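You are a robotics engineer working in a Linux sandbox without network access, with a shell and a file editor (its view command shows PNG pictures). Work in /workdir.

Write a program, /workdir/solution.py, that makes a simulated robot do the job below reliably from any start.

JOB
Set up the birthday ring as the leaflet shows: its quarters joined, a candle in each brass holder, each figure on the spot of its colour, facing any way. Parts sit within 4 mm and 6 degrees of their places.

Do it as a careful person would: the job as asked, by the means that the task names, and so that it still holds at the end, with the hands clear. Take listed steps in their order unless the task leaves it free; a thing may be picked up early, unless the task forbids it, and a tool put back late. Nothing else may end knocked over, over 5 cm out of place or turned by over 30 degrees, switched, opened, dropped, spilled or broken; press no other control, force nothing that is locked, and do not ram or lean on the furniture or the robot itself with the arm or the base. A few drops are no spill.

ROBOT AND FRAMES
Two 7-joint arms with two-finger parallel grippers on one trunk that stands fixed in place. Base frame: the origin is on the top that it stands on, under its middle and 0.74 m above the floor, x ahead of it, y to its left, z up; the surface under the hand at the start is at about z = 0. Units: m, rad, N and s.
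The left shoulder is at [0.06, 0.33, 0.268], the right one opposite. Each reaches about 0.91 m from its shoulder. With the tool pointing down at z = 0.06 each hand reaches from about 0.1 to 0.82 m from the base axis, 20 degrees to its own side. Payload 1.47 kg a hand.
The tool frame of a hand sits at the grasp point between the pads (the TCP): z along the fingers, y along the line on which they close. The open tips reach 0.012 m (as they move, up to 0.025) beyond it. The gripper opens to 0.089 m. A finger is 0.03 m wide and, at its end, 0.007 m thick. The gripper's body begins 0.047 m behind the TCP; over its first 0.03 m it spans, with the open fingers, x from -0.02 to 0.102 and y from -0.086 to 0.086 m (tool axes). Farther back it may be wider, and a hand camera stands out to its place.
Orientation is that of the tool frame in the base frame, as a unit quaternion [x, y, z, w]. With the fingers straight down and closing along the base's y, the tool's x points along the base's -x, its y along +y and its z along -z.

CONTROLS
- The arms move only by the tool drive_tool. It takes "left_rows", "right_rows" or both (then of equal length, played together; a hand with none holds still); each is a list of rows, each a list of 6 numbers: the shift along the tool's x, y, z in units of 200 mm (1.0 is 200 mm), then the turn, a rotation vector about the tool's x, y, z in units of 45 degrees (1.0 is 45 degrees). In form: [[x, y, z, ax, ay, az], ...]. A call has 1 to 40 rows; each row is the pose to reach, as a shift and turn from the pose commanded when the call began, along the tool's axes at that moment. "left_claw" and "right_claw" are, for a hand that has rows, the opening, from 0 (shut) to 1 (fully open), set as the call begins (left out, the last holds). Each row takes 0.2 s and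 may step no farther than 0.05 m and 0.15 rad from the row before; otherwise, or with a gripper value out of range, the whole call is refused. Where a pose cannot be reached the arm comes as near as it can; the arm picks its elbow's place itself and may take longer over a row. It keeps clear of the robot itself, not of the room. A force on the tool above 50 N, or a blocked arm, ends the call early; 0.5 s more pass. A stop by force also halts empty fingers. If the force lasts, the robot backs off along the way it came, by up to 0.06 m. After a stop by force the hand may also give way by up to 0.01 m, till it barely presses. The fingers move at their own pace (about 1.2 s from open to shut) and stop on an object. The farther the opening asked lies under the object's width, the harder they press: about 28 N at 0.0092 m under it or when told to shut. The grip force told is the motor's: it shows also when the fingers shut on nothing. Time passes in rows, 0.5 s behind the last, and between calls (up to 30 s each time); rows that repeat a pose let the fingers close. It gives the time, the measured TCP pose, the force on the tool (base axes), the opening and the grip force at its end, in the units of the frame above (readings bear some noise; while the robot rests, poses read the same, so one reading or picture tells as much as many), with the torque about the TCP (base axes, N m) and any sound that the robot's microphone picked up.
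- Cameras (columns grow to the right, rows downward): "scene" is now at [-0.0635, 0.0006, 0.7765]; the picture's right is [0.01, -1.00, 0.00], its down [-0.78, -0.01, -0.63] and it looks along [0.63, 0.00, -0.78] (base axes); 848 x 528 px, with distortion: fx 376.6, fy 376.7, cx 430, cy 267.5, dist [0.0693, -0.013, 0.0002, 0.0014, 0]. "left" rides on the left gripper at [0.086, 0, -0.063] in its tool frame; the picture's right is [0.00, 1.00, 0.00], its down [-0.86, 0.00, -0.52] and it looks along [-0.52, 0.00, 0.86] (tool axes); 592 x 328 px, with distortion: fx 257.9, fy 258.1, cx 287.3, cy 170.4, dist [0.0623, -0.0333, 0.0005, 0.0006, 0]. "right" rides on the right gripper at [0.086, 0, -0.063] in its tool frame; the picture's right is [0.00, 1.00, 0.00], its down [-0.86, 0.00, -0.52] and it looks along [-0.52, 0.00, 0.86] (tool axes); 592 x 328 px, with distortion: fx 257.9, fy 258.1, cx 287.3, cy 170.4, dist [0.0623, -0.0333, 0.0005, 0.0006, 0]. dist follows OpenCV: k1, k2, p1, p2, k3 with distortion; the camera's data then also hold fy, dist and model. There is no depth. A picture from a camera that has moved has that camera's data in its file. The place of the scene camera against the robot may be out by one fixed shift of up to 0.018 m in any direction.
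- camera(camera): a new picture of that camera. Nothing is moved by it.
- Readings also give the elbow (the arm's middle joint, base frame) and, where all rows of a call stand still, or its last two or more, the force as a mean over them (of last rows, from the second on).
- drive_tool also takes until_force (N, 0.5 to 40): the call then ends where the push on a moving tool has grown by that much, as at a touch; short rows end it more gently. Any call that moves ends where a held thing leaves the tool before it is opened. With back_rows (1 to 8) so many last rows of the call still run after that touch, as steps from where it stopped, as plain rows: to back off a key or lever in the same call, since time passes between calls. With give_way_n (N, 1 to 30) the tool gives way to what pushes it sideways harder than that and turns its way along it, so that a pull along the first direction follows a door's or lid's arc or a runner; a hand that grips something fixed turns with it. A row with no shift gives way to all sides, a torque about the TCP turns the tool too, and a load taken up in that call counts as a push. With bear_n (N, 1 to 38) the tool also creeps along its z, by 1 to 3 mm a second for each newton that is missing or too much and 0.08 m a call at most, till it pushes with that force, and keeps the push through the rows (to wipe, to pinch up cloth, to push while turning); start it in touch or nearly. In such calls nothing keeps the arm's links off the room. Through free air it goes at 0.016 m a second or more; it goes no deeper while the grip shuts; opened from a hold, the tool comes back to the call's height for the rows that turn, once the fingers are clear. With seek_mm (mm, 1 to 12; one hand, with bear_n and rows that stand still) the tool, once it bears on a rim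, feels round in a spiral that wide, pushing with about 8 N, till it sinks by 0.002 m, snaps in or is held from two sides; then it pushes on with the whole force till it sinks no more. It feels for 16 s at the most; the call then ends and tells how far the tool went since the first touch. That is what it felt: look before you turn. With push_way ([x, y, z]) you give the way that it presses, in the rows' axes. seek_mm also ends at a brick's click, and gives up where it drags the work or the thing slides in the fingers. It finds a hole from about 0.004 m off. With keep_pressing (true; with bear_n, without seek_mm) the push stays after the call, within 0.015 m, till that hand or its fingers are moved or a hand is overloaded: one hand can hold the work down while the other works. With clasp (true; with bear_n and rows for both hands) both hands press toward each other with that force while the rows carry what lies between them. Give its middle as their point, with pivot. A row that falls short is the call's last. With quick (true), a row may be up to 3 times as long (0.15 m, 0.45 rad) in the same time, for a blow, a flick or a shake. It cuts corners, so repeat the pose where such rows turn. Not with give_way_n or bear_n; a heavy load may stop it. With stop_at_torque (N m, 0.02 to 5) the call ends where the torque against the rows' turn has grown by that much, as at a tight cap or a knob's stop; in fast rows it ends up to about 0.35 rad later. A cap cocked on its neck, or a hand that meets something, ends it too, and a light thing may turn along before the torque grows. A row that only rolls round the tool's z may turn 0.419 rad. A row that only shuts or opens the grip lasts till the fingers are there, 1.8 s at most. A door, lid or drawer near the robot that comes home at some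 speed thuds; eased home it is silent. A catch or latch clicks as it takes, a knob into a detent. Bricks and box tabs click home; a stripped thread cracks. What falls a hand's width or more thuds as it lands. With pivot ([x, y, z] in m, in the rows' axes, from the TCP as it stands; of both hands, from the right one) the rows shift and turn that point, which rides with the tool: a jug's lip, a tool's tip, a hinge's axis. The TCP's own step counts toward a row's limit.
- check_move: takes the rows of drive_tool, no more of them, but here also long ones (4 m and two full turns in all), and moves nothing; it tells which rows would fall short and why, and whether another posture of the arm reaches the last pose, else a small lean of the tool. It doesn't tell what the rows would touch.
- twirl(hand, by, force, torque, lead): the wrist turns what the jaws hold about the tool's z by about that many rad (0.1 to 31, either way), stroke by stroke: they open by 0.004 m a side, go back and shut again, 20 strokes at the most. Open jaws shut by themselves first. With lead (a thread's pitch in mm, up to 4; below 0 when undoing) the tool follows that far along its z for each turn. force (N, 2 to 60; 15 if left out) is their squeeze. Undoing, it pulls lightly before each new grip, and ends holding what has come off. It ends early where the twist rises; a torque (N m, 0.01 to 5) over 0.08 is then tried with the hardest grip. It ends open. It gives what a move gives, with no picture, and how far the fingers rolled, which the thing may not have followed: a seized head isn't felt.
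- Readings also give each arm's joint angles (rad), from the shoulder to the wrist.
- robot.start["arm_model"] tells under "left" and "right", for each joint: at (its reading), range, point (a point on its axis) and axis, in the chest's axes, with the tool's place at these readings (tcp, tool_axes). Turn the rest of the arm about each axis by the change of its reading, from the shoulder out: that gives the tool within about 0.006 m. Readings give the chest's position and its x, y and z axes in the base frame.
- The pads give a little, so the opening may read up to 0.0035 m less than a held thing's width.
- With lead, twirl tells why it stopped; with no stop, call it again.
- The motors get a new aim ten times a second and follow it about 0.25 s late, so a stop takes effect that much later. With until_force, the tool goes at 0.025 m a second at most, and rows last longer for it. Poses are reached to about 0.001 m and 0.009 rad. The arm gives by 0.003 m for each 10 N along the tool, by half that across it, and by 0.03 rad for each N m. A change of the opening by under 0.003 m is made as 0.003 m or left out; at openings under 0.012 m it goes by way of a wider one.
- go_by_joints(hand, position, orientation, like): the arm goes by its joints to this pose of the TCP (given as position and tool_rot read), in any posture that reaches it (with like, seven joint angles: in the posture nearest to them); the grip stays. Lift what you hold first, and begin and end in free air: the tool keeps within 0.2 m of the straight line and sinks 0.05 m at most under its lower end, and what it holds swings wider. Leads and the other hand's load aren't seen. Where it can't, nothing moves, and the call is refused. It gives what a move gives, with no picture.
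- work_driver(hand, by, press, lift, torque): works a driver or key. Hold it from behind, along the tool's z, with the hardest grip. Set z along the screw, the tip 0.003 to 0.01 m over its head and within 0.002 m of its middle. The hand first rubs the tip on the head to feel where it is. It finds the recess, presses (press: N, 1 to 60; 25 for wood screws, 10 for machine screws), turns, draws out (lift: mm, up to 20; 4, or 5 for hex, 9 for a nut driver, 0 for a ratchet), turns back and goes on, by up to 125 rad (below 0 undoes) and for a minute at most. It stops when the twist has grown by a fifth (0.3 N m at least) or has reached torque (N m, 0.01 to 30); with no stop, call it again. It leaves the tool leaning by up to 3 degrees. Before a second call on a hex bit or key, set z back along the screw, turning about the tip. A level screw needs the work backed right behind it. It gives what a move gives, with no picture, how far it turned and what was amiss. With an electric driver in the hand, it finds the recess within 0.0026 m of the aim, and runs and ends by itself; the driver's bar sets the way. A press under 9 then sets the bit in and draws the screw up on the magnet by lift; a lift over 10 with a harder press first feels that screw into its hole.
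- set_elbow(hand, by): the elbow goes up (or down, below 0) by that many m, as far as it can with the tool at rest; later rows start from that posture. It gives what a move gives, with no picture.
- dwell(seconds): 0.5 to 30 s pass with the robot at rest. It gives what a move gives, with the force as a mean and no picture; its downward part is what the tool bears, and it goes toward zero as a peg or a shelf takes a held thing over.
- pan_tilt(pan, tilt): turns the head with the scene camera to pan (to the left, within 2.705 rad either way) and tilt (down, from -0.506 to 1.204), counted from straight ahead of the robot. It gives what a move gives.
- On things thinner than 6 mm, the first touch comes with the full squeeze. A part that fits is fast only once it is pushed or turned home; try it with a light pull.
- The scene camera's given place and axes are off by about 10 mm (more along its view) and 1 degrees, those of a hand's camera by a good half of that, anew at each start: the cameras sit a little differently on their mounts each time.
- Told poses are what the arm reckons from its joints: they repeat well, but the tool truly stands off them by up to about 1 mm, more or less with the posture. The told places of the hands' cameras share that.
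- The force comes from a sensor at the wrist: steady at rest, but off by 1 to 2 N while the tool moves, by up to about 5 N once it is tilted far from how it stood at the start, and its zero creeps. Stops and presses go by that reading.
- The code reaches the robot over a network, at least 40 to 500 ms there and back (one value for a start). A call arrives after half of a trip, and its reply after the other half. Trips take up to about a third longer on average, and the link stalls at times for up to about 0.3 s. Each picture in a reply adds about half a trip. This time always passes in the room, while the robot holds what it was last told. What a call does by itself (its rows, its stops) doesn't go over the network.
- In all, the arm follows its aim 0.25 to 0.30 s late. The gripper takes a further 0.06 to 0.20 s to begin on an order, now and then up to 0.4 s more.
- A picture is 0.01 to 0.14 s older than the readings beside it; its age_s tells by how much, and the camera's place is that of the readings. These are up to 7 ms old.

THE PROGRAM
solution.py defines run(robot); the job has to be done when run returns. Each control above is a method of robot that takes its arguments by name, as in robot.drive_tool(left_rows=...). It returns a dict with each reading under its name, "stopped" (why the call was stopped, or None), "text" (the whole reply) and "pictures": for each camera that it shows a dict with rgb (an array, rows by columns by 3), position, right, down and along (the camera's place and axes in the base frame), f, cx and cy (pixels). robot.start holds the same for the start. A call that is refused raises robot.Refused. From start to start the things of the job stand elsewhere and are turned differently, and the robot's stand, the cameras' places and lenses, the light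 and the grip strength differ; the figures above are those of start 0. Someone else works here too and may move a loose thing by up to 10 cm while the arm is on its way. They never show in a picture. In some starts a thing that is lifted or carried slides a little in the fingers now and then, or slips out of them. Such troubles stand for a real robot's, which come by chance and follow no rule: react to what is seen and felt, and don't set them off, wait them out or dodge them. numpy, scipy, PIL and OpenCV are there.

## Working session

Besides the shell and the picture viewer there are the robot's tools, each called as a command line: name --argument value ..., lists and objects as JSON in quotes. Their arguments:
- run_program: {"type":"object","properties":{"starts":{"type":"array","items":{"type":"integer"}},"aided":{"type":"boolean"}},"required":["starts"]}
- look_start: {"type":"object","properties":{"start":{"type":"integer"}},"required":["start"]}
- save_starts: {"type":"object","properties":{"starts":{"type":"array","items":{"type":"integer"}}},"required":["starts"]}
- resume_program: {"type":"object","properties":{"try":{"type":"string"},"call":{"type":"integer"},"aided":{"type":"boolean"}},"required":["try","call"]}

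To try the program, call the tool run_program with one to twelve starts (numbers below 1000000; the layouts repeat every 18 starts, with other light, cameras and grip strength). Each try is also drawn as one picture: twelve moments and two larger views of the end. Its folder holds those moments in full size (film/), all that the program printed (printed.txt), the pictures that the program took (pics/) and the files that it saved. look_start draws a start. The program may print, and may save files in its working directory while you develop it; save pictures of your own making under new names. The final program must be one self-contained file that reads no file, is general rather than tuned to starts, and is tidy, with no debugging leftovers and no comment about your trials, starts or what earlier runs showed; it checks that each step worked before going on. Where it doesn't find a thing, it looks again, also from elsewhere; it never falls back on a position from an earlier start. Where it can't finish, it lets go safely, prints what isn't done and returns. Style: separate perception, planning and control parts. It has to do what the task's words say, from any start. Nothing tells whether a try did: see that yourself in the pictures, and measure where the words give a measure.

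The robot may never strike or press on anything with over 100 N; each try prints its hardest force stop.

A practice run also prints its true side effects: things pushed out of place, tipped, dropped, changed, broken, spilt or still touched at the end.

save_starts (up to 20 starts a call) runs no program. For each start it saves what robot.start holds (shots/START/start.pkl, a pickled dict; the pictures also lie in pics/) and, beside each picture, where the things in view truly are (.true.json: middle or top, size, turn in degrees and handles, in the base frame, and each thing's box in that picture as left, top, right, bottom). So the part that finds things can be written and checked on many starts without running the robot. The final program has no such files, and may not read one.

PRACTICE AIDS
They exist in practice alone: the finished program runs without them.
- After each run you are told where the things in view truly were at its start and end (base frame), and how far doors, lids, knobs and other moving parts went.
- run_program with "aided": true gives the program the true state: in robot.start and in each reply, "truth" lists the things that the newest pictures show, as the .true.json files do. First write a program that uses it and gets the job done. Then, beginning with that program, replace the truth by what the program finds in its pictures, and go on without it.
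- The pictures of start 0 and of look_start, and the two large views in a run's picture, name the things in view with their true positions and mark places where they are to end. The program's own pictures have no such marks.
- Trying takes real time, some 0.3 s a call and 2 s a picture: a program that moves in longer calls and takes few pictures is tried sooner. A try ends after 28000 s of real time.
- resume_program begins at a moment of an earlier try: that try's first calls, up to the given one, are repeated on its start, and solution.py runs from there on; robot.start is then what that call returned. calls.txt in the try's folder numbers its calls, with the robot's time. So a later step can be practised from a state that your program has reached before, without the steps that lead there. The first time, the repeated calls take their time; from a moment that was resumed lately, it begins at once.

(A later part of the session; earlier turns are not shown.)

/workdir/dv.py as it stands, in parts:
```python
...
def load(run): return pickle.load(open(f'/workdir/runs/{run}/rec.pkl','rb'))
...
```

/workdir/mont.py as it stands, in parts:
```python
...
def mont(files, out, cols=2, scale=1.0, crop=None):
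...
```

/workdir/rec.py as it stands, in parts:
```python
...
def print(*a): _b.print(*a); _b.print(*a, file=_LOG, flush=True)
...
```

View /workdir/runs/031_start137/film.png

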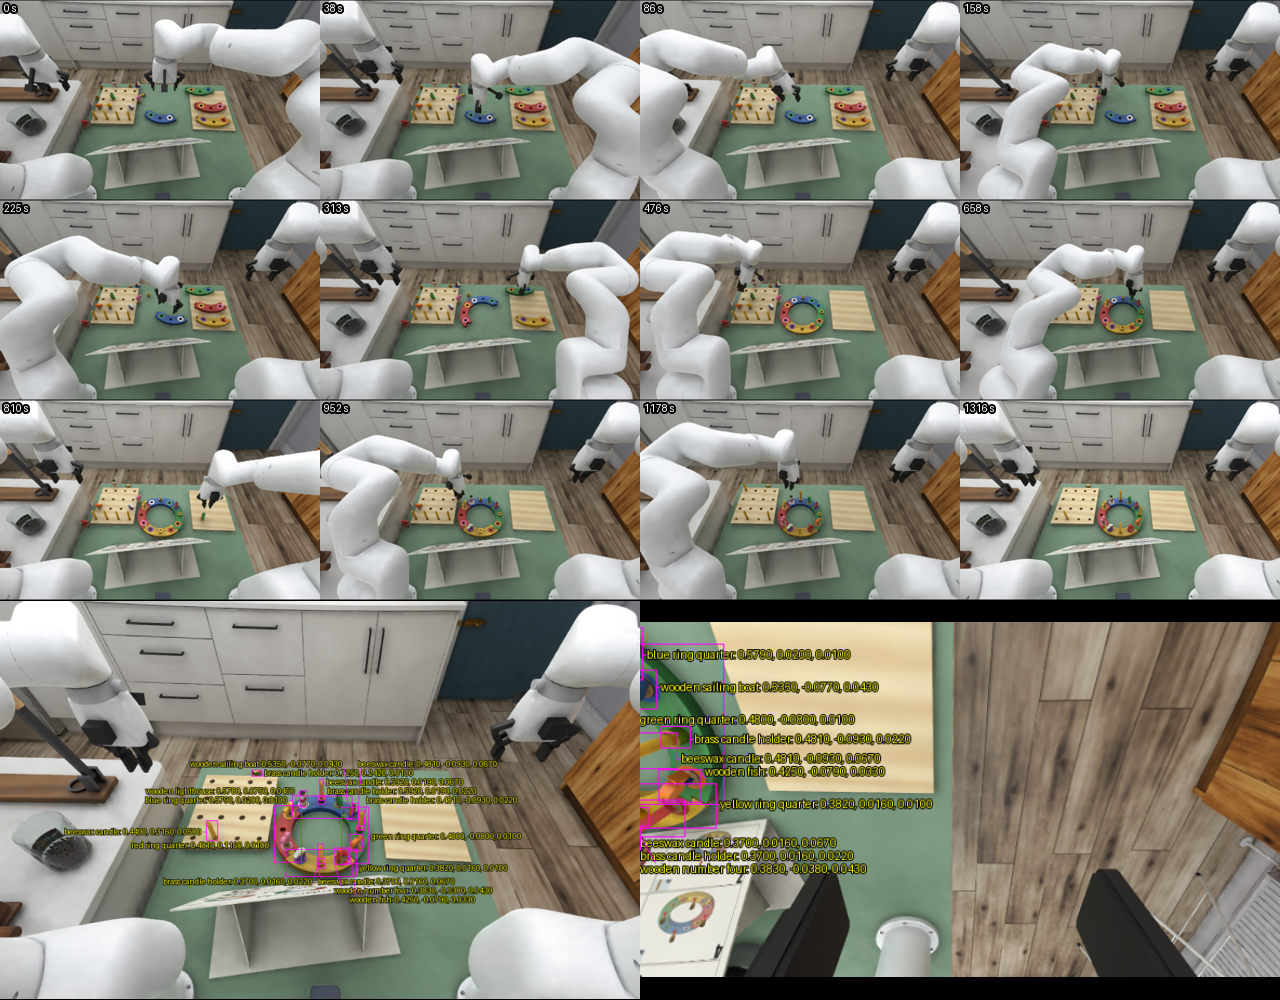

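```bash
cd /workdir; cat src/l_look.py; cat src/f_scene.py; ls runs/031_start137/pics | wc -l; ls runs/031_start137/pics | head -8; cat replay.py
```

```text
# =============================================================================
# Control: looking
# =============================================================================

# Poses that scan the work area, as x, y, z and the camera's azimuth in degrees.
SCAN = {"right": ((0.58, -0.10, 0.19, 90), (0.66, -0.05, 0.19, 0), (0.68, -0.27, 0.19, 0),
                  (0.56, -0.33, 0.19, -90), (0.50, -0.42, 0.30, 0)),
        "left": ((0.48, 0.17, 0.19, -90), (0.64, 0.17, 0.19, -90), (0.68, 0.10, 0.19, 0), (0.68, 0.30, 0.19, 0),
                 (0.66, 0.35, 0.20, 90), (0.50, 0.35, 0.20, 90), (0.50, 0.28, 0.19, 150))}
# Poses round the blue quarter that calibrate the right camera, as azimuth, pitch and
# roll in degrees and distance; the left hand mirrors them.
ORBIT = ((0, 0, 0, 0.11), (-60, 20, 0, 0.14), (-100, 0, 0, 0.12),
         (20, 0, 22, 0.15), (80, -15, 0, 0.15), (125, 0, 0, 0.14))
# Beyond this y the left hand is among the things on the counter. The lanes, as x and z,
# lead out between the coffee mill and the nutcracker.
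TABLE_SIDE, LANES = 0.44, ((0.335, 0.43), (0.37, 0.46), (0.30, 0.49), (0.335, 0.52))
# Where the left hand rolls out of its first posture, well away from the counter.
UNWOUND = pose((0.42, 0.26, 0.32), tool_axes(0))
OVERVIEW = {"right": pose((0.56, -0.05, 0.28), tool_axes(0)), "left": pose((0.56, 0.08, 0.26), tool_axes(0))}


class Lookout:
    """Moves the hands' cameras about in order to find the things and to measure them."""

    def __init__(self, pilot, scene):
        self.pilot, self.scene = pilot, scene

    def first_survey(self):
        """Calibrates both cameras on the blue quarter and finds everything, from high above."""
        left, right = self.pilot.arms
        self._leave_counter(left)
        views = self._views_from(left, [UNWOUND, PARKING["left"]])[1:]
        blues = []
        for arm in (right, left):
            orbit, blue = self._calibrate(arm)
            views += orbit[:2] + self._views_from(arm, self._scan(arm))
            matching = [view for view in orbit + views
                        if view.camera is arm.camera and agreement([view], shape_of("blue"), blue) > 0.3]
            blues.append(apply(calibrate(matching, shape_of("blue"), blue), shape_of("blue").middle))
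        right.parked = True
        if np.linalg.norm(blues[0] - blues[1]) < 4 * MM:
            left.camera.offset = left.camera.offset + blues[0] - blues[1]
        self.scene.find_table(views)
        self.scene.find(views)

    @staticmethod
    def _leave_counter(arm):
        """Feels a hand that starts out to the left into a free lane, up it and across to the table."""
        if arm.aim[1, 3] < TABLE_SIDE:
            return
        for x, height in LANES:
            (own_x, y, z), axes = arm.aim[:3, 3], arm.aim[:3, :3]
            if not arm.feel([pose((x, y, min(z + abs(x - own_x), height)), axes)], 0.02):
                continue
            arm.feel([pose((x, y, height), axes)])
            turn = rot_z(-arm.kinematics.heading(arm.aim[:3, 3]))
            if arm.aim[2, 3] > height - 0.08 and arm.feel([pose((x, 0.32, height), turn @ axes)]):
                return
        raise Mishap("the left hand finds no way from the counter to the table")

    def _calibrate(self, arm):
        """Returns an overview, views all round the blue quarter, and its pose."""
        shape, mirror = shape_of("blue"), 1 if arm.side == "right" else -1
        for attempt in range(4):
            views = self._views_from(arm, [shifted(OVERVIEW[arm.side], (0, 0.04 * mirror * attempt, 0))])
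            search = Search(views, (0.33, -0.25, 0.02), (0.75, 0.25, 0.02))
            guesses = search.candidates(shape, "blue", [np.eye(3)], [0], (1, 1, 0, 0, 0, 1), 1 + attempt)
            if not guesses:
                continue
            point = np.clip(apply(guesses[0], shape.middle), (0.45, -0.14, 0), (0.6, 0.14, 1))
            poses = []
            for azimuth, pitch, roll, distance in ORBIT:
                axes = tool_axes(mirror * azimuth * DEG) @ rot_y(pitch * DEG) @ rot_x(mirror * roll * DEG)
                poses.append(pose(point + 5 * MM * UP - distance * axes[:, 2], axes))
            orbit = self._views_from(arm, poses)
            blue = calibrate(orbit, shape, guesses[0])
            if sum(agreement([view], shape, blue) > 0.75 for view in orbit) >= max(4, len(orbit) - 1):
                return views + orbit, blue
            arm.camera.correction, arm.camera.offset = np.eye(4), np.zeros(3)
        raise Mishap(f"the {arm.side} camera could not be calibrated on the blue quarter")

    @staticmethod
    def _scan(arm):
        return [pose(row[:3], tool_axes(row[3] * DEG)) for row in SCAN[arm.side]]

    @staticmethod
    def _views_from(arm, poses):
        """Views from those of the poses that are in reach; they lie so high that the ways between them are free."""
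        views = []
        for T in poses:
            posture = arm.kinematics.posture(T)
            if posture is not None:
                arm.sweep([posture], T)
                views.append(arm.look())
        return views

    def _visit(self, arm, poses):
        """Views from those of the poses to which there is a free way."""
        views = []
        for T in poses:
            try:
                self.pilot.travel(arm, T, MAX_GAP)
            except Mishap:
                continue
            views.append(arm.look())
        return views

    def views_of(self, point, count):
        """Views of a point from several sides, by the arm at work if it can take them."""
        around = Surroundings(self.scene)
        options = [(arm, find_viewpoints(around, arm.kinematics, arm.view, point, count)) for arm in self.pilot.arms]
        arm, poses = min(options, key=lambda option: (
            np.linalg.norm(point - option[0].kinematics.shoulder) + 0.15 * option[0].parked - len(option[1])))
        if poses and np.linalg.norm(poses[0] - arm.aim) > np.linalg.norm(poses[-1] - arm.aim):
            poses.reverse()
        return self._visit(arm, poses)

    def search_near(self, point):
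        """Looks again at all that lies round a point, and searches there for what is lost."""
        views = self.views_of(point, 4)
        self.scene.update(views, [part for part in self.scene.parts
                                  if part.T is not None and np.linalg.norm(part.middle - point) < 0.12])
        reach = np.array([0.2, 0.2, 1])
        area = np.clip([point - reach, point + reach], *WORK_AREA)
        if views and self.scene.lost():
            self.scene.find(views, area)

    def search_everywhere(self):
        """Scans the whole work area again."""
        views = []
        for arm in sorted(self.pilot.arms, key=lambda arm: arm.parked):
            views += self._visit(arm, [OVERVIEW[arm.side], *self._scan(arm)])
        self.scene.update(views)
        self.scene.find(views)

    def inspect(self, site):
        """Measures all parts of the ring anew, each from several sides."""
        arm, views = self.pilot.right, []
        for turn in np.arange(-120, 121, 60) * DEG:
            azimuth = arm.kinematics.heading(site[:3, 3]) + turn
            views += self._visit(arm, [pose(site[:3, 3] + polar(0.03, azimuth) + 0.19 * UP, tool_axes(azimuth))])
        self.scene.update(views, [part for part in self.scene.parts
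                                  if part.T is not None and np.linalg.norm(part.middle - site[:3, 3]) < 0.16])
        if views and self.scene.lost():
            self.scene.find(views)


# =============================================================================
# Perception: the scene
# =============================================================================

# The colour by which each kind is looked for; large and unmistakable things come first.
KEY_COLOURS = {"blue": "blue", "red": "red", "green": "green", "yellow": "yellow",
               "peg board": "board", "quarter board": "board", "house": "purple", "heart": "pink",
               "tree": "green", "boat": "blue", "four": "red", "lighthouse": "red", "fish": "orange",
               "star": "yellow", "candle": "wax", "holder": "brass"}
WORK_AREA = np.array([[0.2, -0.46, 0.005], [0.8, 0.47, 0.085]])
FOUND = 0.55


def best_views(views, point, count):
    """The nearest views that show a point, from directions as different as can be had."""
    views = [view for view in views if view.shows(point)]
    rays = np.array([view.T[:3, 3] - point for view in views]).reshape(-1, 3)
    worth, chosen = 1 / np.linalg.norm(rays, axis=1), []
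    while len(chosen) < min(count, len(views)):
        chosen.append(worth.argmax())
        worth *= np.minimum(1, np.linalg.norm(unit(rays) - unit(rays[chosen[-1]]), axis=1) / 0.5)
        worth[chosen] = -1
    return [views[index] for index in chosen]


class Scene:
    """Where the furniture and the parts are, as far as the pictures have shown."""

    def __init__(self):
        self.furniture = {name: Part(name) for name in FURNITURE}
        self.parts = [Part(kind) for kind in (*QUARTERS, *FIGURES, *["holder"] * 4, *["candle"] * 4)]

    def of_kind(self, kind):
        return [part for part in self.parts if part.kind == kind]

    def things(self, without=()):
        """All that is known to stand on the table or beside it."""
        return [thing for thing in (*self.furniture.values(), *self.parts)
                if thing.T is not None and thing not in without and thing.kind != "table"]

    def lost(self):
        return [thing for thing in (*self.furniture.values(), *self.parts) if thing.T is None]

    def known(self, without=()):
        return [(thing.shape, thing.T) for thing in self.things(without)]

    def find_table(self, views):
        """The table from its green top, and with it the counter that stands beside it."""
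        search = Search(views, (0.3, -0.6, 0), (0.95, 0.6, 0))
        green = search.voxels[search.voxel_scores("table") > 0.5]
        corner = np.percentile(green, 99.5, axis=0)
        T = fit_pose(views, shape_of("table"), pose(corner), (0.02, 0.02, 1e-5, 1e-5, 1e-5, 0.03),
                     pose(corner), self.known([self.furniture["counter"]]), (14, 8, 4, 2))
        self.furniture["table"].T = self.furniture["counter"].T = T

    def find_leaflet(self, views):
        """The leaflet's stand: first its front edge, then its place along that, which few views tell."""
        shape, others = shape_of("leaflet"), self.known()

        def best_fit(poses):
            fits = [fit_pose(views, shape, T, (0.02, 0.02, 1e-5, 1e-5, 1e-5, 0.1), None, others, (20, 12, 6, 3, 1.5))
                    for T in poses]
            return max(((agreement(views, shape, T, others), T) for T in fits), key=lambda pair: pair[0])

        guesses = Search(views, *WORK_AREA, others).candidates(shape, "white", [np.eye(3)], [0], (3, 3, 0, 0, 0, 3), 3)
        if guesses:
            front = best_fit(guesses)[1]
            score, T = best_fit([front @ pose((0, 0.025 * step, 0)) for step in range(-5, 6)])
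            self.furniture["leaflet"].T = T if score > 0.45 else None

    def hides(self, part, view):
        """Whether other things keep most of a part from a view."""
        return colour_match([view], part.shape, part.T, self.known([part]))[1] < 0.2

    def holes(self):
        """The floors of all holes that can take a peg or a candle."""
        things = [self.furniture["peg board"], *self.parts]
        return np.concatenate([apply(thing.T, HOLES[thing.kind]) for thing in things
                               if thing.T is not None and thing.kind in HOLES] + [NOWHERE])

    def seated(self, T):
        """Whether a part with this pose stands in a hole."""
        return tilt_of(T) < 20 * DEG and (np.linalg.norm(self.holes() - T[:3, 3], axis=1) < 5 * MM).any()

    def rests(self, thing, T):
        """Whether a pose neither floats nor sinks into what lies beneath it."""
        if thing.kind in (*FURNITURE, *QUARTERS) or self.seated(T):
            return True
        points = apply(T, thing.shape.probes)
        gaps = [shape.distance(apply(inverse(where), points)) for shape, where in self.known([thing])]
        return abs(min([points[:, 2].min(), *gaps])) < 3.5 * MM

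    def settle(self, part):
        """Corrects a figure's or a holder's height so that it rests on the level that it is near."""
        if part.kind not in (*QUARTERS, "candle"):
            levels = [RING_HEIGHT - PEG_LENGTH] if self.seated(part.T) else [0, BOARD_HEIGHT, RING_HEIGHT]
            sink = min(apply(part.T, part.shape.corners)[:, 2].min() - np.array(levels), key=abs)
            self.shift(part, shifted(part.T, -sink * (abs(sink) < 2.5 * MM) * UP))

    def riders(self, part):
        """The parts that stand in a part's holes."""
        holes = apply(part.T, HOLES.get(part.kind, NOWHERE))
        return [other for other in self.parts
                if other.T is not None and (np.linalg.norm(holes - other.T[:3, 3], axis=1) < 5 * MM).any()]

    def shift(self, part, T):
        """Gives a part a new pose; its riders go along."""
        for rider in self.riders(part):
            self.shift(rider, T @ inverse(part.T) @ rider.T)
        part.T = T

    def update(self, views, parts=(), held=None):
        """Measures the ring's quarters and these parts anew; forgets and returns what the views belie.

        A holder in the ring is hard to see under its candle, which then vouches for it.
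        """
        resting = [part for part in self.parts if part.T is not None and part is not held
                   and not (part.kind == "holder" and part.placed and self.riders(part))]
        for part in resting:
            near = [view for view in views if np.linalg.norm(view.T[:3, 3] - part.middle) < 0.34]
            if part in parts or (part.placed and part.kind in QUARTERS):
                self.refit(part, best_views(near, part.middle, 5) if len(near) > 1 else near, part in parts)
            else:
                sight = near, part.shape, part.T, self.known([part])
                share, area = colour_match(*sight)
                if area > 0.35 and share < 0.42 and absence(*sight) > 0.2:
                    part.forget()
        return [part for part in resting if part.T is None]

    def refit(self, part, views, wanted):
        """Corrects a resting part's pose if the views show it, or forgets it if they belie it."""
        others, T = self.known([part]), part.T
        area = colour_match(views, part.shape, T, others)[1]
        if area < (0.06 if wanted else 0.4):
            return
        quarter, several = part.kind in QUARTERS, len(views) > 1
        if several:
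            height, tilt = 2 * MM, (1.5 if quarter else 4) * DEG
        elif tilt_of(T) < (1.5 if quarter or part.kind == "candle" else 5) * DEG:
            T = turned(T, swing(T[:3, 2], UP), part.middle)
            height, tilt = (1.5 if quarter else 0.3) * MM, (1 if part.kind == "candle" else 0.2) * DEG
            if quarter and part.placed and T[2, 3] < 2 * MM:
                T, height = shifted(T, -T[2, 3] * UP), 0.5 * MM
        else:
            height, tilt = 0.5 * MM, 1.5 * DEG
        sigma = 3 * MM, 3 * MM, height, tilt, tilt, (2 if quarter else 8) * DEG
        fitted = fit_pose(views, part.shape, T, sigma, None, others, (7, 4, 2.5, 1.5))
        score = agreement(views, part.shape, fitted, others)
        if quarter and score < 0.65 and area > 0.2:
            wide = fit_pose(views, part.shape, T, sigma, None, others, (28, 20, 12, 7, 4, 2.5, 1.5))
            score, fitted = max((score, fitted), (agreement(views, part.shape, wide, others), wide),
                                key=lambda pair: pair[0])
        if score > 0.45:
            self.shift(part, fitted if part.shape.sidedness else aligned(part.T, fitted))
        elif area > 0.2 and (not part.placed or absence(views, part.shape, part.T, others) > -0.2):
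            part.forget()

    def find(self, views, area=WORK_AREA):
        """Searches the views for what is lost, the plain cases first; the rest is left without a pose."""
        if self.furniture["leaflet"].T is None:
            self.find_leaflet(views)
        things = [thing for thing in self.lost() if thing.kind in KEY_COLOURS]
        search = Search(views, *area, self.known())
        for effort, enough in ((1, 0.72), (2, 0.62), (3, FOUND)):
            for thing in sorted(things, key=lambda thing: list(KEY_COLOURS).index(thing.kind)):
                if thing.T is None:
                    score, T = self._best_candidate(search, thing, effort)
                    if score > enough - 0.1 * (thing.kind in FURNITURE):
                        thing.T = T
                        search.explain(thing.shape, T)

    def _best_candidate(self, search, thing, effort):
        shape, flat, holes = thing.shape, np.eye(3), ()
        if thing.kind in FURNITURE:
            attitudes, levels, freedom = [flat], [0], (3, 3, 0, 0, 0, 3)
            sigma, reaches = (0.02, 0.02, 1e-5, 1e-5, 1e-5, 0.1), (20, 12, 6, 3, 1.5)
        elif thing.kind in QUARTERS:
            attitudes = [flat, rot_x(np.pi)] if effort > 2 else [flat]
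            levels, freedom = [0, 0.009], (1.5, 1.5, 0.3 * effort, 0.3 * effort, 0.3 * effort, 1.5)
            sigma, reaches = (0.01, 0.01, 0.005, 0.1, 0.1, 0.1), (12, 7, 4, 2.5, 1.5)
        else:
            tilts = {"holder": (77, 180), "candle": (90,)}.get(thing.kind, (95, -95))
            attitudes = [flat] + [rot_x(tilt * DEG) for tilt in tilts]
            holes, wobble = self.holes(), 1.2 if effort > 2 else 0.12
            levels, freedom = [0, 0.006, 0.009, 0.02], (1, 1, 0.4 * effort, wobble, wobble, 1.5)
            sigma, reaches = (0.004, 0.004, 0.004, 0.1, 0.1, 0.2), (6, 4, 2.5, 1.5)
        best, others = (0, None), self.known()
        for T in search.candidates(shape, KEY_COLOURS[thing.kind], attitudes, levels, freedom, effort, holes):
            views = best_views(search.views, apply(T, shape.middle), 6)
            T = fit_pose(views, shape, T, sigma, None, others, reaches)
            score = agreement(views, shape, T, others) * (1 if self.rests(thing, T) else 0.75)
            score *= 0.85 if tilt_of(T) > 150 * DEG else 1
            if score > best[0]:
                best = score, T
        return best
342
000_left.json
000_left.png
000_right.json
000_right.png
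000_scene.json
000_scene.png
010_left.json
010_left.png
"""python replay.py RUN : feeds a run's recorded replies to the present solution.py"""
import sys,pickle,cv2,numpy as np
from pv import picmap
class Done(BaseException): pass
class Replay:
    replay=True
    class Refused(Exception): pass
    def __init__(s,run,upto=10**6): s.log=pickle.load(open(f'/workdir/runs/{run}/rec.pkl','rb')); s.i=sum(e is None for e in s.log); s.start=s.log[s.i][2]; s.upto=upto; s.pics=picmap(run)
    def __getattr__(s,name):
        def call(**kw):
            if name=='dwell' and s.log[s.i][0]=='start' and s.i: return s.start
            s.i+=1
            if s.i>=min(len(s.log),s.upto) or s.log[s.i][0]!=name: print('replay ends at',s.i); raise Done
            if isinstance(s.log[s.i][2],str): raise s.Refused(s.log[s.i][2])
            r=s.log[s.i][2]
            if name=='camera': r=dict(r,pictures={c:dict(p,rgb=cv2.imread(s.pics[s.i])[:,:,::-1]) for c,p in r['pictures'].items()})
            return r
        return call
def replay(run,upto=10**6,quiet=False,file='/workdir/solution.py'):
    import types,io,contextlib
    m=types.ModuleType('sol'); sys.modules['sol']=m; exec(compile(open(file).read(),file,'exec'),m.__dict__)
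    init=m.Job.__init__
    def keep(job,robot): init(job,robot); m.JOB=job
    m.Job.__init__=keep
    with contextlib.redirect_stdout(io.StringIO() if quiet else sys.stdout):
        try: m.run(Replay(run,upto))
        except Done: pass
    return m
if __name__=='__main__': replay(sys.argv[1],*map(int,sys.argv[2:]))
```

```bash
cd /workdir && cat mont.py pv.py; cat runs/031_start137/pics/010_left.json; python - <<'E'
import glob,json
fs=sorted(glob.glob('/workdir/runs/031_start137/pics/*.json'),key=lambda f:int(f.split('/')[-1].split('_')[0]))
for f in fs:
    j=json.load(open(f)); p=j.get('position')
    print(f.split('/')[-1][:-5],[round(x,2) for x in p],end=' | ')
E
```

```text
import sys, cv2, numpy as np
def mont(files, out, cols=2, scale=1.0, crop=None):
    ims=[]
    for f in files:
        im=cv2.imread(f) if isinstance(f,str) else f
        if crop: im=im[crop[1]:crop[3],crop[0]:crop[2]]
        im=cv2.resize(im,None,fx=scale,fy=scale,interpolation=cv2.INTER_CUBIC)
        ims.append(im)
    h=max(i.shape[0] for i in ims); w=max(i.shape[1] for i in ims)
    rows=(len(ims)+cols-1)//cols
    M=np.zeros((rows*h,cols*w,3),np.uint8)
    for k,i in enumerate(ims):
        M[(k//cols)*h:(k//cols)*h+i.shape[0],(k%cols)*w:(k%cols)*w+i.shape[1]]=i
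    cv2.imwrite(out,M)
"""python pv.py RUN out cols scale x0,y0,x1,y1 call call ... : montage of the pictures of these calls"""
import sys,glob,os,cv2
from mont import mont
def picmap(run):
    fs=sorted([f for f in glob.glob(f'/workdir/runs/{run}/pics/*.png') if not os.path.basename(f).startswith('000_')],key=lambda f:int(os.path.basename(f).split('_')[0]))
    cs=[int(l.split()[0]) for l in open(f'/workdir/runs/{run}/calls.txt') if l.strip().endswith('camera')]
    return dict(zip(cs[len(cs)-len(fs):],fs))
if __name__=='__main__':
    run,out,cols,scale,crop=sys.argv[1:6]; M=picmap(run); ims=[]
    for c in sys.argv[6:]:
        im=cv2.imread(M[int(c)])
        if crop!='-': x0,y0,x1,y1=map(int,crop.split(',')); im=im[y0:y1,x0:x1]
        im=cv2.resize(im,None,fx=float(scale),fy=float(scale),interpolation=cv2.INTER_CUBIC); cv2.putText(im,c,(4,18),0,0.6,(255,255,0),2); ims.append(im)
    mont(ims,out,int(cols))
{"position": [0.5065, 0.2598, 0.3821], "right": [-0.0031, -1.0, 0.0006], "down": [-0.8561, 0.003, 0.5167], "along": [-0.5167, 0.001, -0.8561], "f": 257.9, "cx": 287.3, "cy": 170.4, "fy": 258.1, "dist": [0.0623, -0.0333, 0.0005, 0.0006, 0], "model": "radial", "age_s": 0.049}000_left [0.35, 0.47, 0.34] | 000_scene [-0.06, 0.0, 0.78] | 000_right [0.38, 0.0, 0.33] | 010_left [0.51, 0.26, 0.38] | 012_left [0.53, 0.4, 0.38] | 017_right [0.65, -0.05, 0.34] | 021_right [0.56, 0.02, 0.19] | 024_right [0.48, 0.01, 0.23] | 027_right [0.46, -0.07, 0.2] | 032_right [0.58, -0.03, 0.21] | 035_right [0.49, 0.15, 0.2] | 039_right [0.42, 0.09, 0.22] | 041_right [0.58, -0.01, 0.25] | 045_right [0.75, -0.05, 0.25] | 048_right [0.77, -0.27, 0.25] | 052_right [0.56, -0.42, 0.25] | 055_right [0.59, -0.42, 0.36] | 060_left [0.65, 0.08, 0.32] | 064_left [0.56, 0.02, 0.19] | 067_left [0.48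, 0.03, 0.24] | 070_left [0.46, 0.1, 0.2] | 075_left [0.58, 0.06, 0.21] | 078_left [0.5, -0.12, 0.2] | 082_left [0.42, -0.05, 0.22] | 084_left [0.48, 0.09, 0.25] | 088_left [0.64, 0.08, 0.25] | 091_left [0.77, 0.1, 0.25] | 095_left [0.77, 0.3, 0.25] | 098_left [0.66, 0.44, 0.26] | 102_left [0.5, 0.44, 0.26] | 104_left [0.43, 0.32, 0.25] | 111_left [0.65, 0.02, 0.16] | 114_left [0.65, 0.02, 0.09] | 118_left [0.65, 0.02, 0.07] | 127_left [0.62, 0.09, 0.15] | 132_left [0.62, 0.09, 0.23] | 139_left [0.45, -0.06, 0.18] | 142_left [0.45, -0.06, 0.11] | 146_left [0.39, -0.01, 0.21] | 150_left [0.49, -0.07, 0.21] | 153_left [0.56, 0.02, 0.21] | 156_left [0.48, 0.11, 0.21] | 162_left [0.44, -0.13, 0.18] | 164_left [0.44, -0.12, 0.11] | 169_left [0.44, -0.12, 0.09] | 176_left [0.61, 0.09, 0.1] | 181_left [0.61, 0.09, 0.19] | 190_right [0.53, -0.19, 0.19] | 192_right [0.54, -0.2, 0.12] | 197_right [0.54, -0.19, 0.1] | 202_right [0.58, 0.11, 0.18] | 204_right [0.58, 0.11, 0.11] | 210_right [0.58, 0.12, 0.19] | 214_right [0.67, -0.15, 0.19] | 217_right [0.67, -0.15, 0.12] | 221_right [0.67, -0.15, 0.1] | 226_right [0.41, -0.1, 0.19] | 229_right [0.41, -0.1, 0.11] | 234_right [0.41, -0.1, 0.19] | 237_right [0.44, -0.19, 0.19] | 239_right [0.44, -0.19, 0.12] | 244_right [0.44, -0.19, 0.1] | 248_right [0.39, 0.09, 0.19] | 250_right [0.39, 0.09, 0.11] | 256_right [0.39, 0.09, 0.19] | 265_left [0.72, 0.08, 0.2] | 267_left [0.72, 0.08, 0.13] | 271_left [0.72, 0.08, 0.1] | 276_left [0.69, -0.02, 0.13] | 281_left [0.69, -0.02, 0.2] | 284_left [0.73, 0.43, 0.19] | 286_left [0.75, 0.47, 0.14] | 291_left [0.74, 0.48, 0.12] | 296_left [0.52, -0.17, 0.14] | 302_left [0.51, -0.17, 0.22] | 305_left [0.65, 0.27, 0.13] | 307_left [0.65, 0.32, 0.08] | 311_left [0.65, 0.32, 0.05] | 319_left [0.46, -0.07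, 0.08] | 324_left [0.46, -0.07, 0.16] | 329_left [0.71, 0.23, 0.22] | 331_left [0.76, 0.23, 0.17] | 335_left [0.76, 0.23, 0.14] | 341_left [0.67, 0.31, 0.21] | 343_left [0.78, 0.27, 0.21] | 347_left [0.76, 0.16, 0.21] | 350_left [0.65, 0.16, 0.21] | 355_left [0.52, 0.23, 0.22] | 357_left [0.52, 0.23, 0.15] | 361_left [0.52, 0.23, 0.12] | 367_left [0.63, 0.06, 0.14] | 372_left [0.63, 0.06, 0.22] | 377_left [0.71, 0.11, 0.23] | 379_left [0.71, 0.11, 0.16] | 383_left [0.71, 0.11, 0.14] | 388_left [0.6, -0.14, 0.16] | 394_left [0.6, -0.14, 0.24] | 397_left [0.64, 0.39, 0.22] | 399_left [0.64, 0.39, 0.15] | 403_left [0.64, 0.39, 0.13] | 410_left [0.67, -0.09, 0.17] | 416_left [0.67, -0.09, 0.16] | 418_left [0.67, -0.09, 0.16] | 420_left [0.66, -0.09, 0.16] | 427_left [0.67, -0.09, 0.15] | 429_left [0.66, -0.09, 0.16] | 433_left [0.66, -0.09, 0.15] | 440_left [0.66, -0.08, 0.15] | 442_left [0.66, -0.08, 0.15] | 446_left [0.66, -0.08, 0.14] | 458_left [0.37, -0.22, 0.15] | 464_left [0.37, -0.22, 0.23] | 467_left [0.5, -0.07, 0.21] | 470_left [0.6, -0.12, 0.21] | 473_left [0.66, -0.03, 0.21] | 476_left [0.58, 0.05, 0.21] | 485_right [0.55, -0.22, 0.22] | 487_right [0.54, -0.22, 0.15] | 491_right [0.55, -0.22, 0.13] | 497_right [0.65, 0.01, 0.14] | 502_right [0.65, 0.01, 0.23] | 512_left [0.75, 0.41, 0.21] | 514_left [0.75, 0.41, 0.14] | 518_left [0.75, 0.41, 0.12] | 523_left [0.65, 0.03, 0.14] | 528_left [0.65, 0.03, 0.22] | 532_left [0.57, 0.26, 0.22] | 534_left [0.57, 0.27, 0.15] | 538_left [0.57, 0.26, 0.12] | 543_left [0.45, 0.01, 0.14] | 548_left [0.45, 0.01, 0.23] | 551_left [0.65, 0.09, 0.21] | 554_left [0.65, 0.09, 0.14] | 558_left [0.65, 0.09, 0.12] | 563_left [0.5, 0.07, 0.14] | 568_left [0.5, 0.07, 0.22] | 571_left [0.53, 0.24, 0.2] | 573_left [0.52, 0.29, 0.15] | 577_left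 [0.52, 0.29, 0.12] | 584_left [0.49, -0.14, 0.14] | 589_left [0.49, -0.14, 0.22] | 593_left [0.52, 0.33, 0.23] | 595_left [0.52, 0.33, 0.16] | 599_left [0.53, 0.33, 0.13] | 606_left [0.76, 0.38, 0.15] | 611_left [0.76, 0.38, 0.23] | 614_left [0.5, 0.31, 0.15] | 616_left [0.48, 0.33, 0.09] | 620_left [0.48, 0.33, 0.07] | 629_left [0.44, -0.14, 0.09] | 635_left [0.44, -0.14, 0.17] | 640_left [0.53, 0.23, 0.23] | 642_left [0.53, 0.23, 0.16] | 646_left [0.53, 0.23, 0.13] | 652_left [0.67, -0.02, 0.17] | 657_left [0.67, -0.02, 0.24] | 662_left [0.53, 0.17, 0.23] | 664_left [0.53, 0.17, 0.16] | 668_left [0.53, 0.17, 0.13] | 673_left [0.43, -0.04, 0.17] | 678_left [0.43, -0.04, 0.25] | 682_left [0.76, 0.38, 0.23] | 684_left [0.76, 0.38, 0.16] | 688_left [0.76, 0.38, 0.14] | 697_left [0.54, -0.15, 0.17] | 702_left [0.54, -0.15, 0.25] | 711_right [0.5, -0.09, 0.25] | 713_right [0.59, -0.02, 0.25] | 715_right [0.57, 0.09, 0.25] | 717_right [0.46, 0.13, 0.25] | 719_right [0.37, 0.06, 0.25] | 
```

```bash
cd /workdir && cat src/m_handle.py; cat src/g_grasp.py
```

```text
# =============================================================================
# Control: taking and putting
# =============================================================================

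HOVER = 6 * MM
SUNK = 4 * MM
MOST_SLIDE = 12 * MM


class Handler:
    """Carries out planned moves by sight and by touch."""

    def __init__(self, pilot, planner, scene):
        self.pilot, self.planner, self.scene = pilot, planner, scene

    def take(self, move):
        """Grips a part and lifts it; returns False if a look shows that the plan doesn't fit it."""
        arm, part, grasp, way = move.arm, move.part, move.grasp, move.pick.way
        self.pilot.travel(arm, way[-1], grasp.opening, move.pick.posture)
        try:
            way = self._approach(arm, part, way)
            if way:
                self._grip(arm, part, grasp, way[0])
        finally:
            if not arm.load:
                self._retreat(arm, way or move.pick.way)
        if way and not arm.feel([way[2], way[-1]], force=15):
            raise Mishap(f"the {part.kind} is caught")
        return bool(way)

    def _approach(self, arm, part, way):
        """Goes down to a part with a look from afar and one from near; returns the way, or None if it is off."""
        for level in (self._outlook(arm, way, part.middle), 2):
            if level < len(way) - 1 and not arm.feel([way[level]]):
                raise Mishap(f"something is in the way above the {part.kind}")
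            planned, middle = part.T, part.middle
            self._watch(arm, [part])
            shift, turn = difference(planned, part.T, middle)
            if shift > 3 * MM or turn > 8 * DEG:
                return None
            way = [part.T @ inverse(planned) @ T for T in way]
        return [arm.aim @ inverse(arm.view.tool) @ T for T in way]

    def _grip(self, arm, part, grasp, tool):
        """Feels the fingers down beside a part and closes them on it."""
        if not (arm.feel([shifted(tool, 4 * MM * UP)]) and arm.feel([tool], 2 * MM)):
            if arm.T[2, 3] - tool[2, 3] > 3 * MM:
                raise Mishap(f"the fingers met something beside the {part.kind}")
            arm.go([shifted(arm.aim, 1 * MM * UP)])
        arm.set_gap(0)
        arm.load, arm.grasp, part.placed = part, grasp, False
        if not (-4.5 * MM < arm.gap - grasp.width < 2.5 * MM
                and (self._measure_load(arm, 0) or self.scene.hides(part, arm.view))):
            arm.load = None
            arm.set_gap(grasp.opening)
            raise Mishap(f"the fingers did not close on the {part.kind} as they should")

    def put(self, arm, seat, release):
        """Brings the held part into its seat, lets go and looks at the result."""
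        part, way, slack = arm.load, release.way, MOST_SLIDE
        self.pilot.travel(arm, way[-1], posture=release.posture)
        if part.kind in QUARTERS and seat.hosts:
            self._watch(arm, seat.hosts)
        if not arm.feel([shifted(way[0], max(seat.depth + HOVER, 0.015) * UP)]):
            arm.feel([shifted(arm.aim, HOVER * UP)])
        for attempt in range(6):
            tool, way = self._hover(arm, seat, way, slack)
            height = self._lower(arm, seat, tool, attempt)
            if height < SUNK or not seat.depth:
                break
            excess = height - seat.depth
            if 1.8 * MM < abs(excess) < MOST_SLIDE and (attempt == 0 or excess > 0) and part.kind not in QUARTERS:
                arm.grasp = Grasp(inverse(shifted(arm.T @ inverse(arm.grasp.T), -excess * UP)) @ arm.T, arm.grasp.width)
                height, slack = height - excess, 0
            arm.feel([shifted(arm.T, (max(seat.depth - height, 0) + HOVER / 2) * UP)], 5 * MM, 10)
        else:
            raise Mishap(f"the {part.kind} does not go in")
        sunk = arm.T @ inverse(arm.grasp.T)
        part.T, arm.load = shifted(sunk, -height * UP), None
        arm.drive([arm.T], arm.grasp.opening)
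        way = [shifted(T, arm.aim[:3, 3] - way[0][:3, 3]) for T in way]
        self._retreat(arm, way[:self._outlook(arm, way, part.middle) + 1])
        self._watch(arm, [*seat.hosts, part])

    def _hover(self, arm, seat, way, slack):
        """Brings the held part right over its seat; returns the tool's pose in the seat and the way there."""
        part = arm.load
        for _ in range(4):
            if not self._measure_load(arm, slack) and seat.final:
                raise Mishap(f"the {part.kind} does not sit in the fingers as it should")
            self._compare(arm, seat.hosts)
            tool = (seat.T if part.kind in QUARTERS else aligned(part.T, seat.T)) @ arm.grasp.T
            shift, turn = difference(way[0], tool, way[0][:3, 3])
            if shift > 5 * MM or turn > 5 * DEG:
                way = self.planner.way_into(arm, tool)
                if not way:
                    raise Mishap(f"the {part.kind} has shifted too far in the fingers")
            above = shifted(arm.aim @ inverse(arm.view.tool) @ tool, (seat.depth + HOVER / 2) * UP)
            near = np.linalg.norm((above - arm.aim)[:2, 3]) < 4 * MM and difference(above, arm.aim, UP)[1] < 4 * DEG
            if not arm.feel([shifted(above, (0 if near else HOVER / 2) * UP)], 5 * MM):
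                arm.feel([shifted(arm.aim, HOVER / 2 * UP)])
            if near:
                return tool, way
        raise Mishap(f"the {part.kind} could not be brought over its place")

    def _lower(self, arm, seat, tool, attempt):
        """Lowers the held part as far as it goes; returns how far above its seat it then is."""
        def height():
            return arm.T[2, 3] - tool[2, 3]

        def sink():
            arm.feel([shifted(arm.aim, -(height() + 8 * MM) * UP)], 2.5 * MM)

        quarter = arm.load.kind in QUARTERS
        if seat.depth and not quarter:
            arm.press(20, give_way_n=1)
        else:
            sink()
        if seat.depth and height() > seat.depth - 4 * MM and attempt % 2:
            arm.press(2, seek_mm=4)
        if SUNK < height() < seat.depth - 4 * MM:
            arm.press(15, give_way_n=1)
        for _ in range(4 if quarter and seat.final else 0):
            if height() < 2.5 * MM or not self._draw_off_board(arm, seat, height()):
                break
            sink()
        return height()

    def _draw_off_board(self, arm, seat, height):
        """Draws a quarter aside, with those that it has joined, if it may lie on a board's edge; returns if so."""
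        low = height < BOARD_HEIGHT + 1.5 * MM
        board = self.scene.furniture["quarter board" if low else "peg board"]
        if (board.T is None or (seat.hosts and not low)
                or np.linalg.norm(board.offsets(apply(seat.T, arm.load.shape.corners)), axis=1).min() > 8 * MM):
            return False
        arm.feel([shifted(arm.T, (max(board.shape.corners[:, 2].max() - height, 0) + 1.5 * MM) * UP)], force=10)
        arm.feel([shifted(arm.aim, 2 * MM * unit(board.offsets(seat.T[:3, 3])))], force=6)
        return True

    def set_down(self, arm):
        """Frees the hand of its load: at a free spot if it can, otherwise where it is."""
        arm.feel([shifted(arm.aim, 0.03 * UP)], force=10)
        plan = self.planner.plan_rest(arm)
        if plan:
            try:
                self.put(arm, *plan)
            except Mishap:
                pass
        if arm.load:
            part = arm.load
            arm.feel([pose(np.r_[arm.aim[:2, 3], 0.025], arm.aim[:3, :3])], 5 * MM)
            part.T, arm.load = arm.T @ inverse(arm.grasp.T), None
            part.forget()
            arm.set_gap(arm.grasp.opening)
            arm.feel([shifted(arm.aim, 0.08 * UP)])

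    @staticmethod
    def _outlook(arm, way, point):
        """The last pose of a way from which the camera has a point well in its picture."""
        return max([index for index in range(3, len(way)) if arm.view.would_frame(way[index], point)]
                   or [len(way) - 1])

    @staticmethod
    def _retreat(arm, way):
        arm.feel([T for T in (way[2], way[-1]) if T[2, 3] > arm.aim[2, 3]] or [way[-1]], force=10)

    def _measure_load(self, arm, slack):
        """Looks at how the held part sits in the fingers; returns whether that could be made out."""
        part, view = arm.load, arm.look()
        held = fit_held(view, part.shape, inverse(arm.grasp.T), slack, self.scene.known([part]))
        if held is not None:
            arm.grasp, part.T = Grasp(inverse(held), arm.grasp.width), view.tool @ held
        return held is not None

    def _watch(self, arm, parts):
        arm.look()
        self._compare(arm, parts)

    def _compare(self, arm, parts):
        """Measures these parts in the hand's last picture, and checks that the others are still there."""
        for part in self.scene.update([arm.view], parts, arm.load):
            if part in parts or not arm.load:
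                raise Mishap(f"the {part.kind} is not where it was")


# =============================================================================
# Planning: grasps
# =============================================================================

FINGER_PLAY = 5 * MM


@dataclass(eq=False)
class Grasp:
    """The tool's pose in a part's frame, the width between the pads and how poor a hold it is."""
    T: np.ndarray
    width: float
    cost: float = 0

    @property
    def opening(self):
        return self.width + 2 * FINGER_PLAY

    @property
    def hand(self):
        return hand_shape(round(self.opening / MM))


def pinches_of(kind):
    """Ways to pinch a part: the point, the line of closing, the greatest width and a cost."""
    x, y, _ = np.eye(3)
    if kind in QUARTERS:
        return [(polar(RING_MIDDLE, degrees * DEG) + 10 * MM * UP, polar(1, degrees * DEG), 0.053,
                 abs(degrees) / 15) for degrees in (0, -10, 10, -20, 20, -30, 30)]
    if kind == "holder":
        return [(22.5 * MM * UP, y, 0.023, 0)]
    if kind == "candle":
        return [(height * MM * UP, y, 0.014, cost) for height, cost in ((55, 0), (72, 0.5), (38, 0.5))]
    corners = shape_of(kind).corners
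    widest = corners[np.abs(corners[:, 0]) > np.abs(corners[:, 0]).max() - 0.7 * MM, 2].mean()
    return [(44 * MM * UP, y, FIGURE_THICKNESS + 2 * MM, 0), (max(widest, 27 * MM) * UP, x, 0.05, 1.5)]


@lru_cache(maxsize=None)
def grasps_of(kind):
    """All grasps of a kind of part, and their poses as one array."""
    shape, grasps = shape_of(kind), []
    pitches = range(-40, 41, 10) if kind in QUARTERS else range(-150, 151, 10)
    depths = ({6: 0, 3.5: 0.6, -1.5: 2} if kind in QUARTERS else {6: 0, 3.5: 0.6} if kind == "holder"
              else {13: 0, 7: 0.3, 3.5: 0.8})
    for (point, line, most, cost), pitch, depth, aside in itertools.product(
            pinches_of(kind), pitches, depths, (0, -10, 10)):
        ahead = rotation(line * pitch * DEG) @ -UP
        axes = np.c_[np.cross(line, ahead), line, ahead]
        local = (shape.edge_points - point) @ axes + np.array([aside, 0, -depth]) * MM
        between = local[(np.abs(local[:, 0]) < PAD_HALF_WIDTH) & (np.abs(local[:, 2] + 0.0195) < 0.0195), 1]
        if len(between) == 0 or np.ptp(between) > most or (aside and kind in QUARTERS):
            continue
        width, middle = np.ptp(between), (between.min() + between.max()) / 2
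        origin = point + axes @ (-aside * MM, middle, depth * MM - fingertip_reach(width))
        for flip in (0, np.pi) if shape.sidedness else (0,):
            grasp = Grasp(pose(origin, axes @ rot_z(flip)), width, cost + depths[depth] + 0.06 * abs(aside))
            if grasp.hand.distance(apply(inverse(grasp.T), shape.probes)) > 2 * MM:
                grasps += [Grasp(pose(axes=rot_z(spin * DEG)) @ grasp.T, width, grasp.cost)
                           for spin in range(0, 1 if shape.sidedness else 360, 15)]
    return grasps, np.array([grasp.T for grasp in grasps])


def levelled(part):
    """The part's pose, spun about its axis so that the pads of a lying part are equally high."""
    if part.upright:
        return part.T
    spin = np.arctan2(part.T[2, 1], part.T[2, 0])
    if part.shape.sidedness:
        spin = wrap(2 * spin + np.pi) / 2
        spin *= abs(spin) < 10 * DEG
    return part.T @ pose(axes=rot_z(spin))


def lean_costs(tools):
    """What it costs to hold the tool in each of these poses; infinite where it leans too far."""
    lean = np.arccos(np.clip(-tools[:, 2, 2], -1, 1)) / (30 * DEG)
    return np.where((lean < 2.2) & (np.abs(tools[:, 2, 1]) < 0.35), 0.4 * lean + 0.4 * lean ** 2, np.inf)
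```

```bash
cd /workdir && python - <<'E'
from mont import mont
import cv2
d='runs/031_start137/pics/'
names=['329_left','331_left','335_left','341_left','343_left','347_left','350_left','355_left']
ims=[]
for n in names:
    im=cv2.imread(d+n+'.png'); cv2.putText(im,n,(4,18),0,0.6,(255,255,0),2); ims.append(im)
mont(ims,'v/a.png',2,1.1)
E
```

```text
(no output)
```

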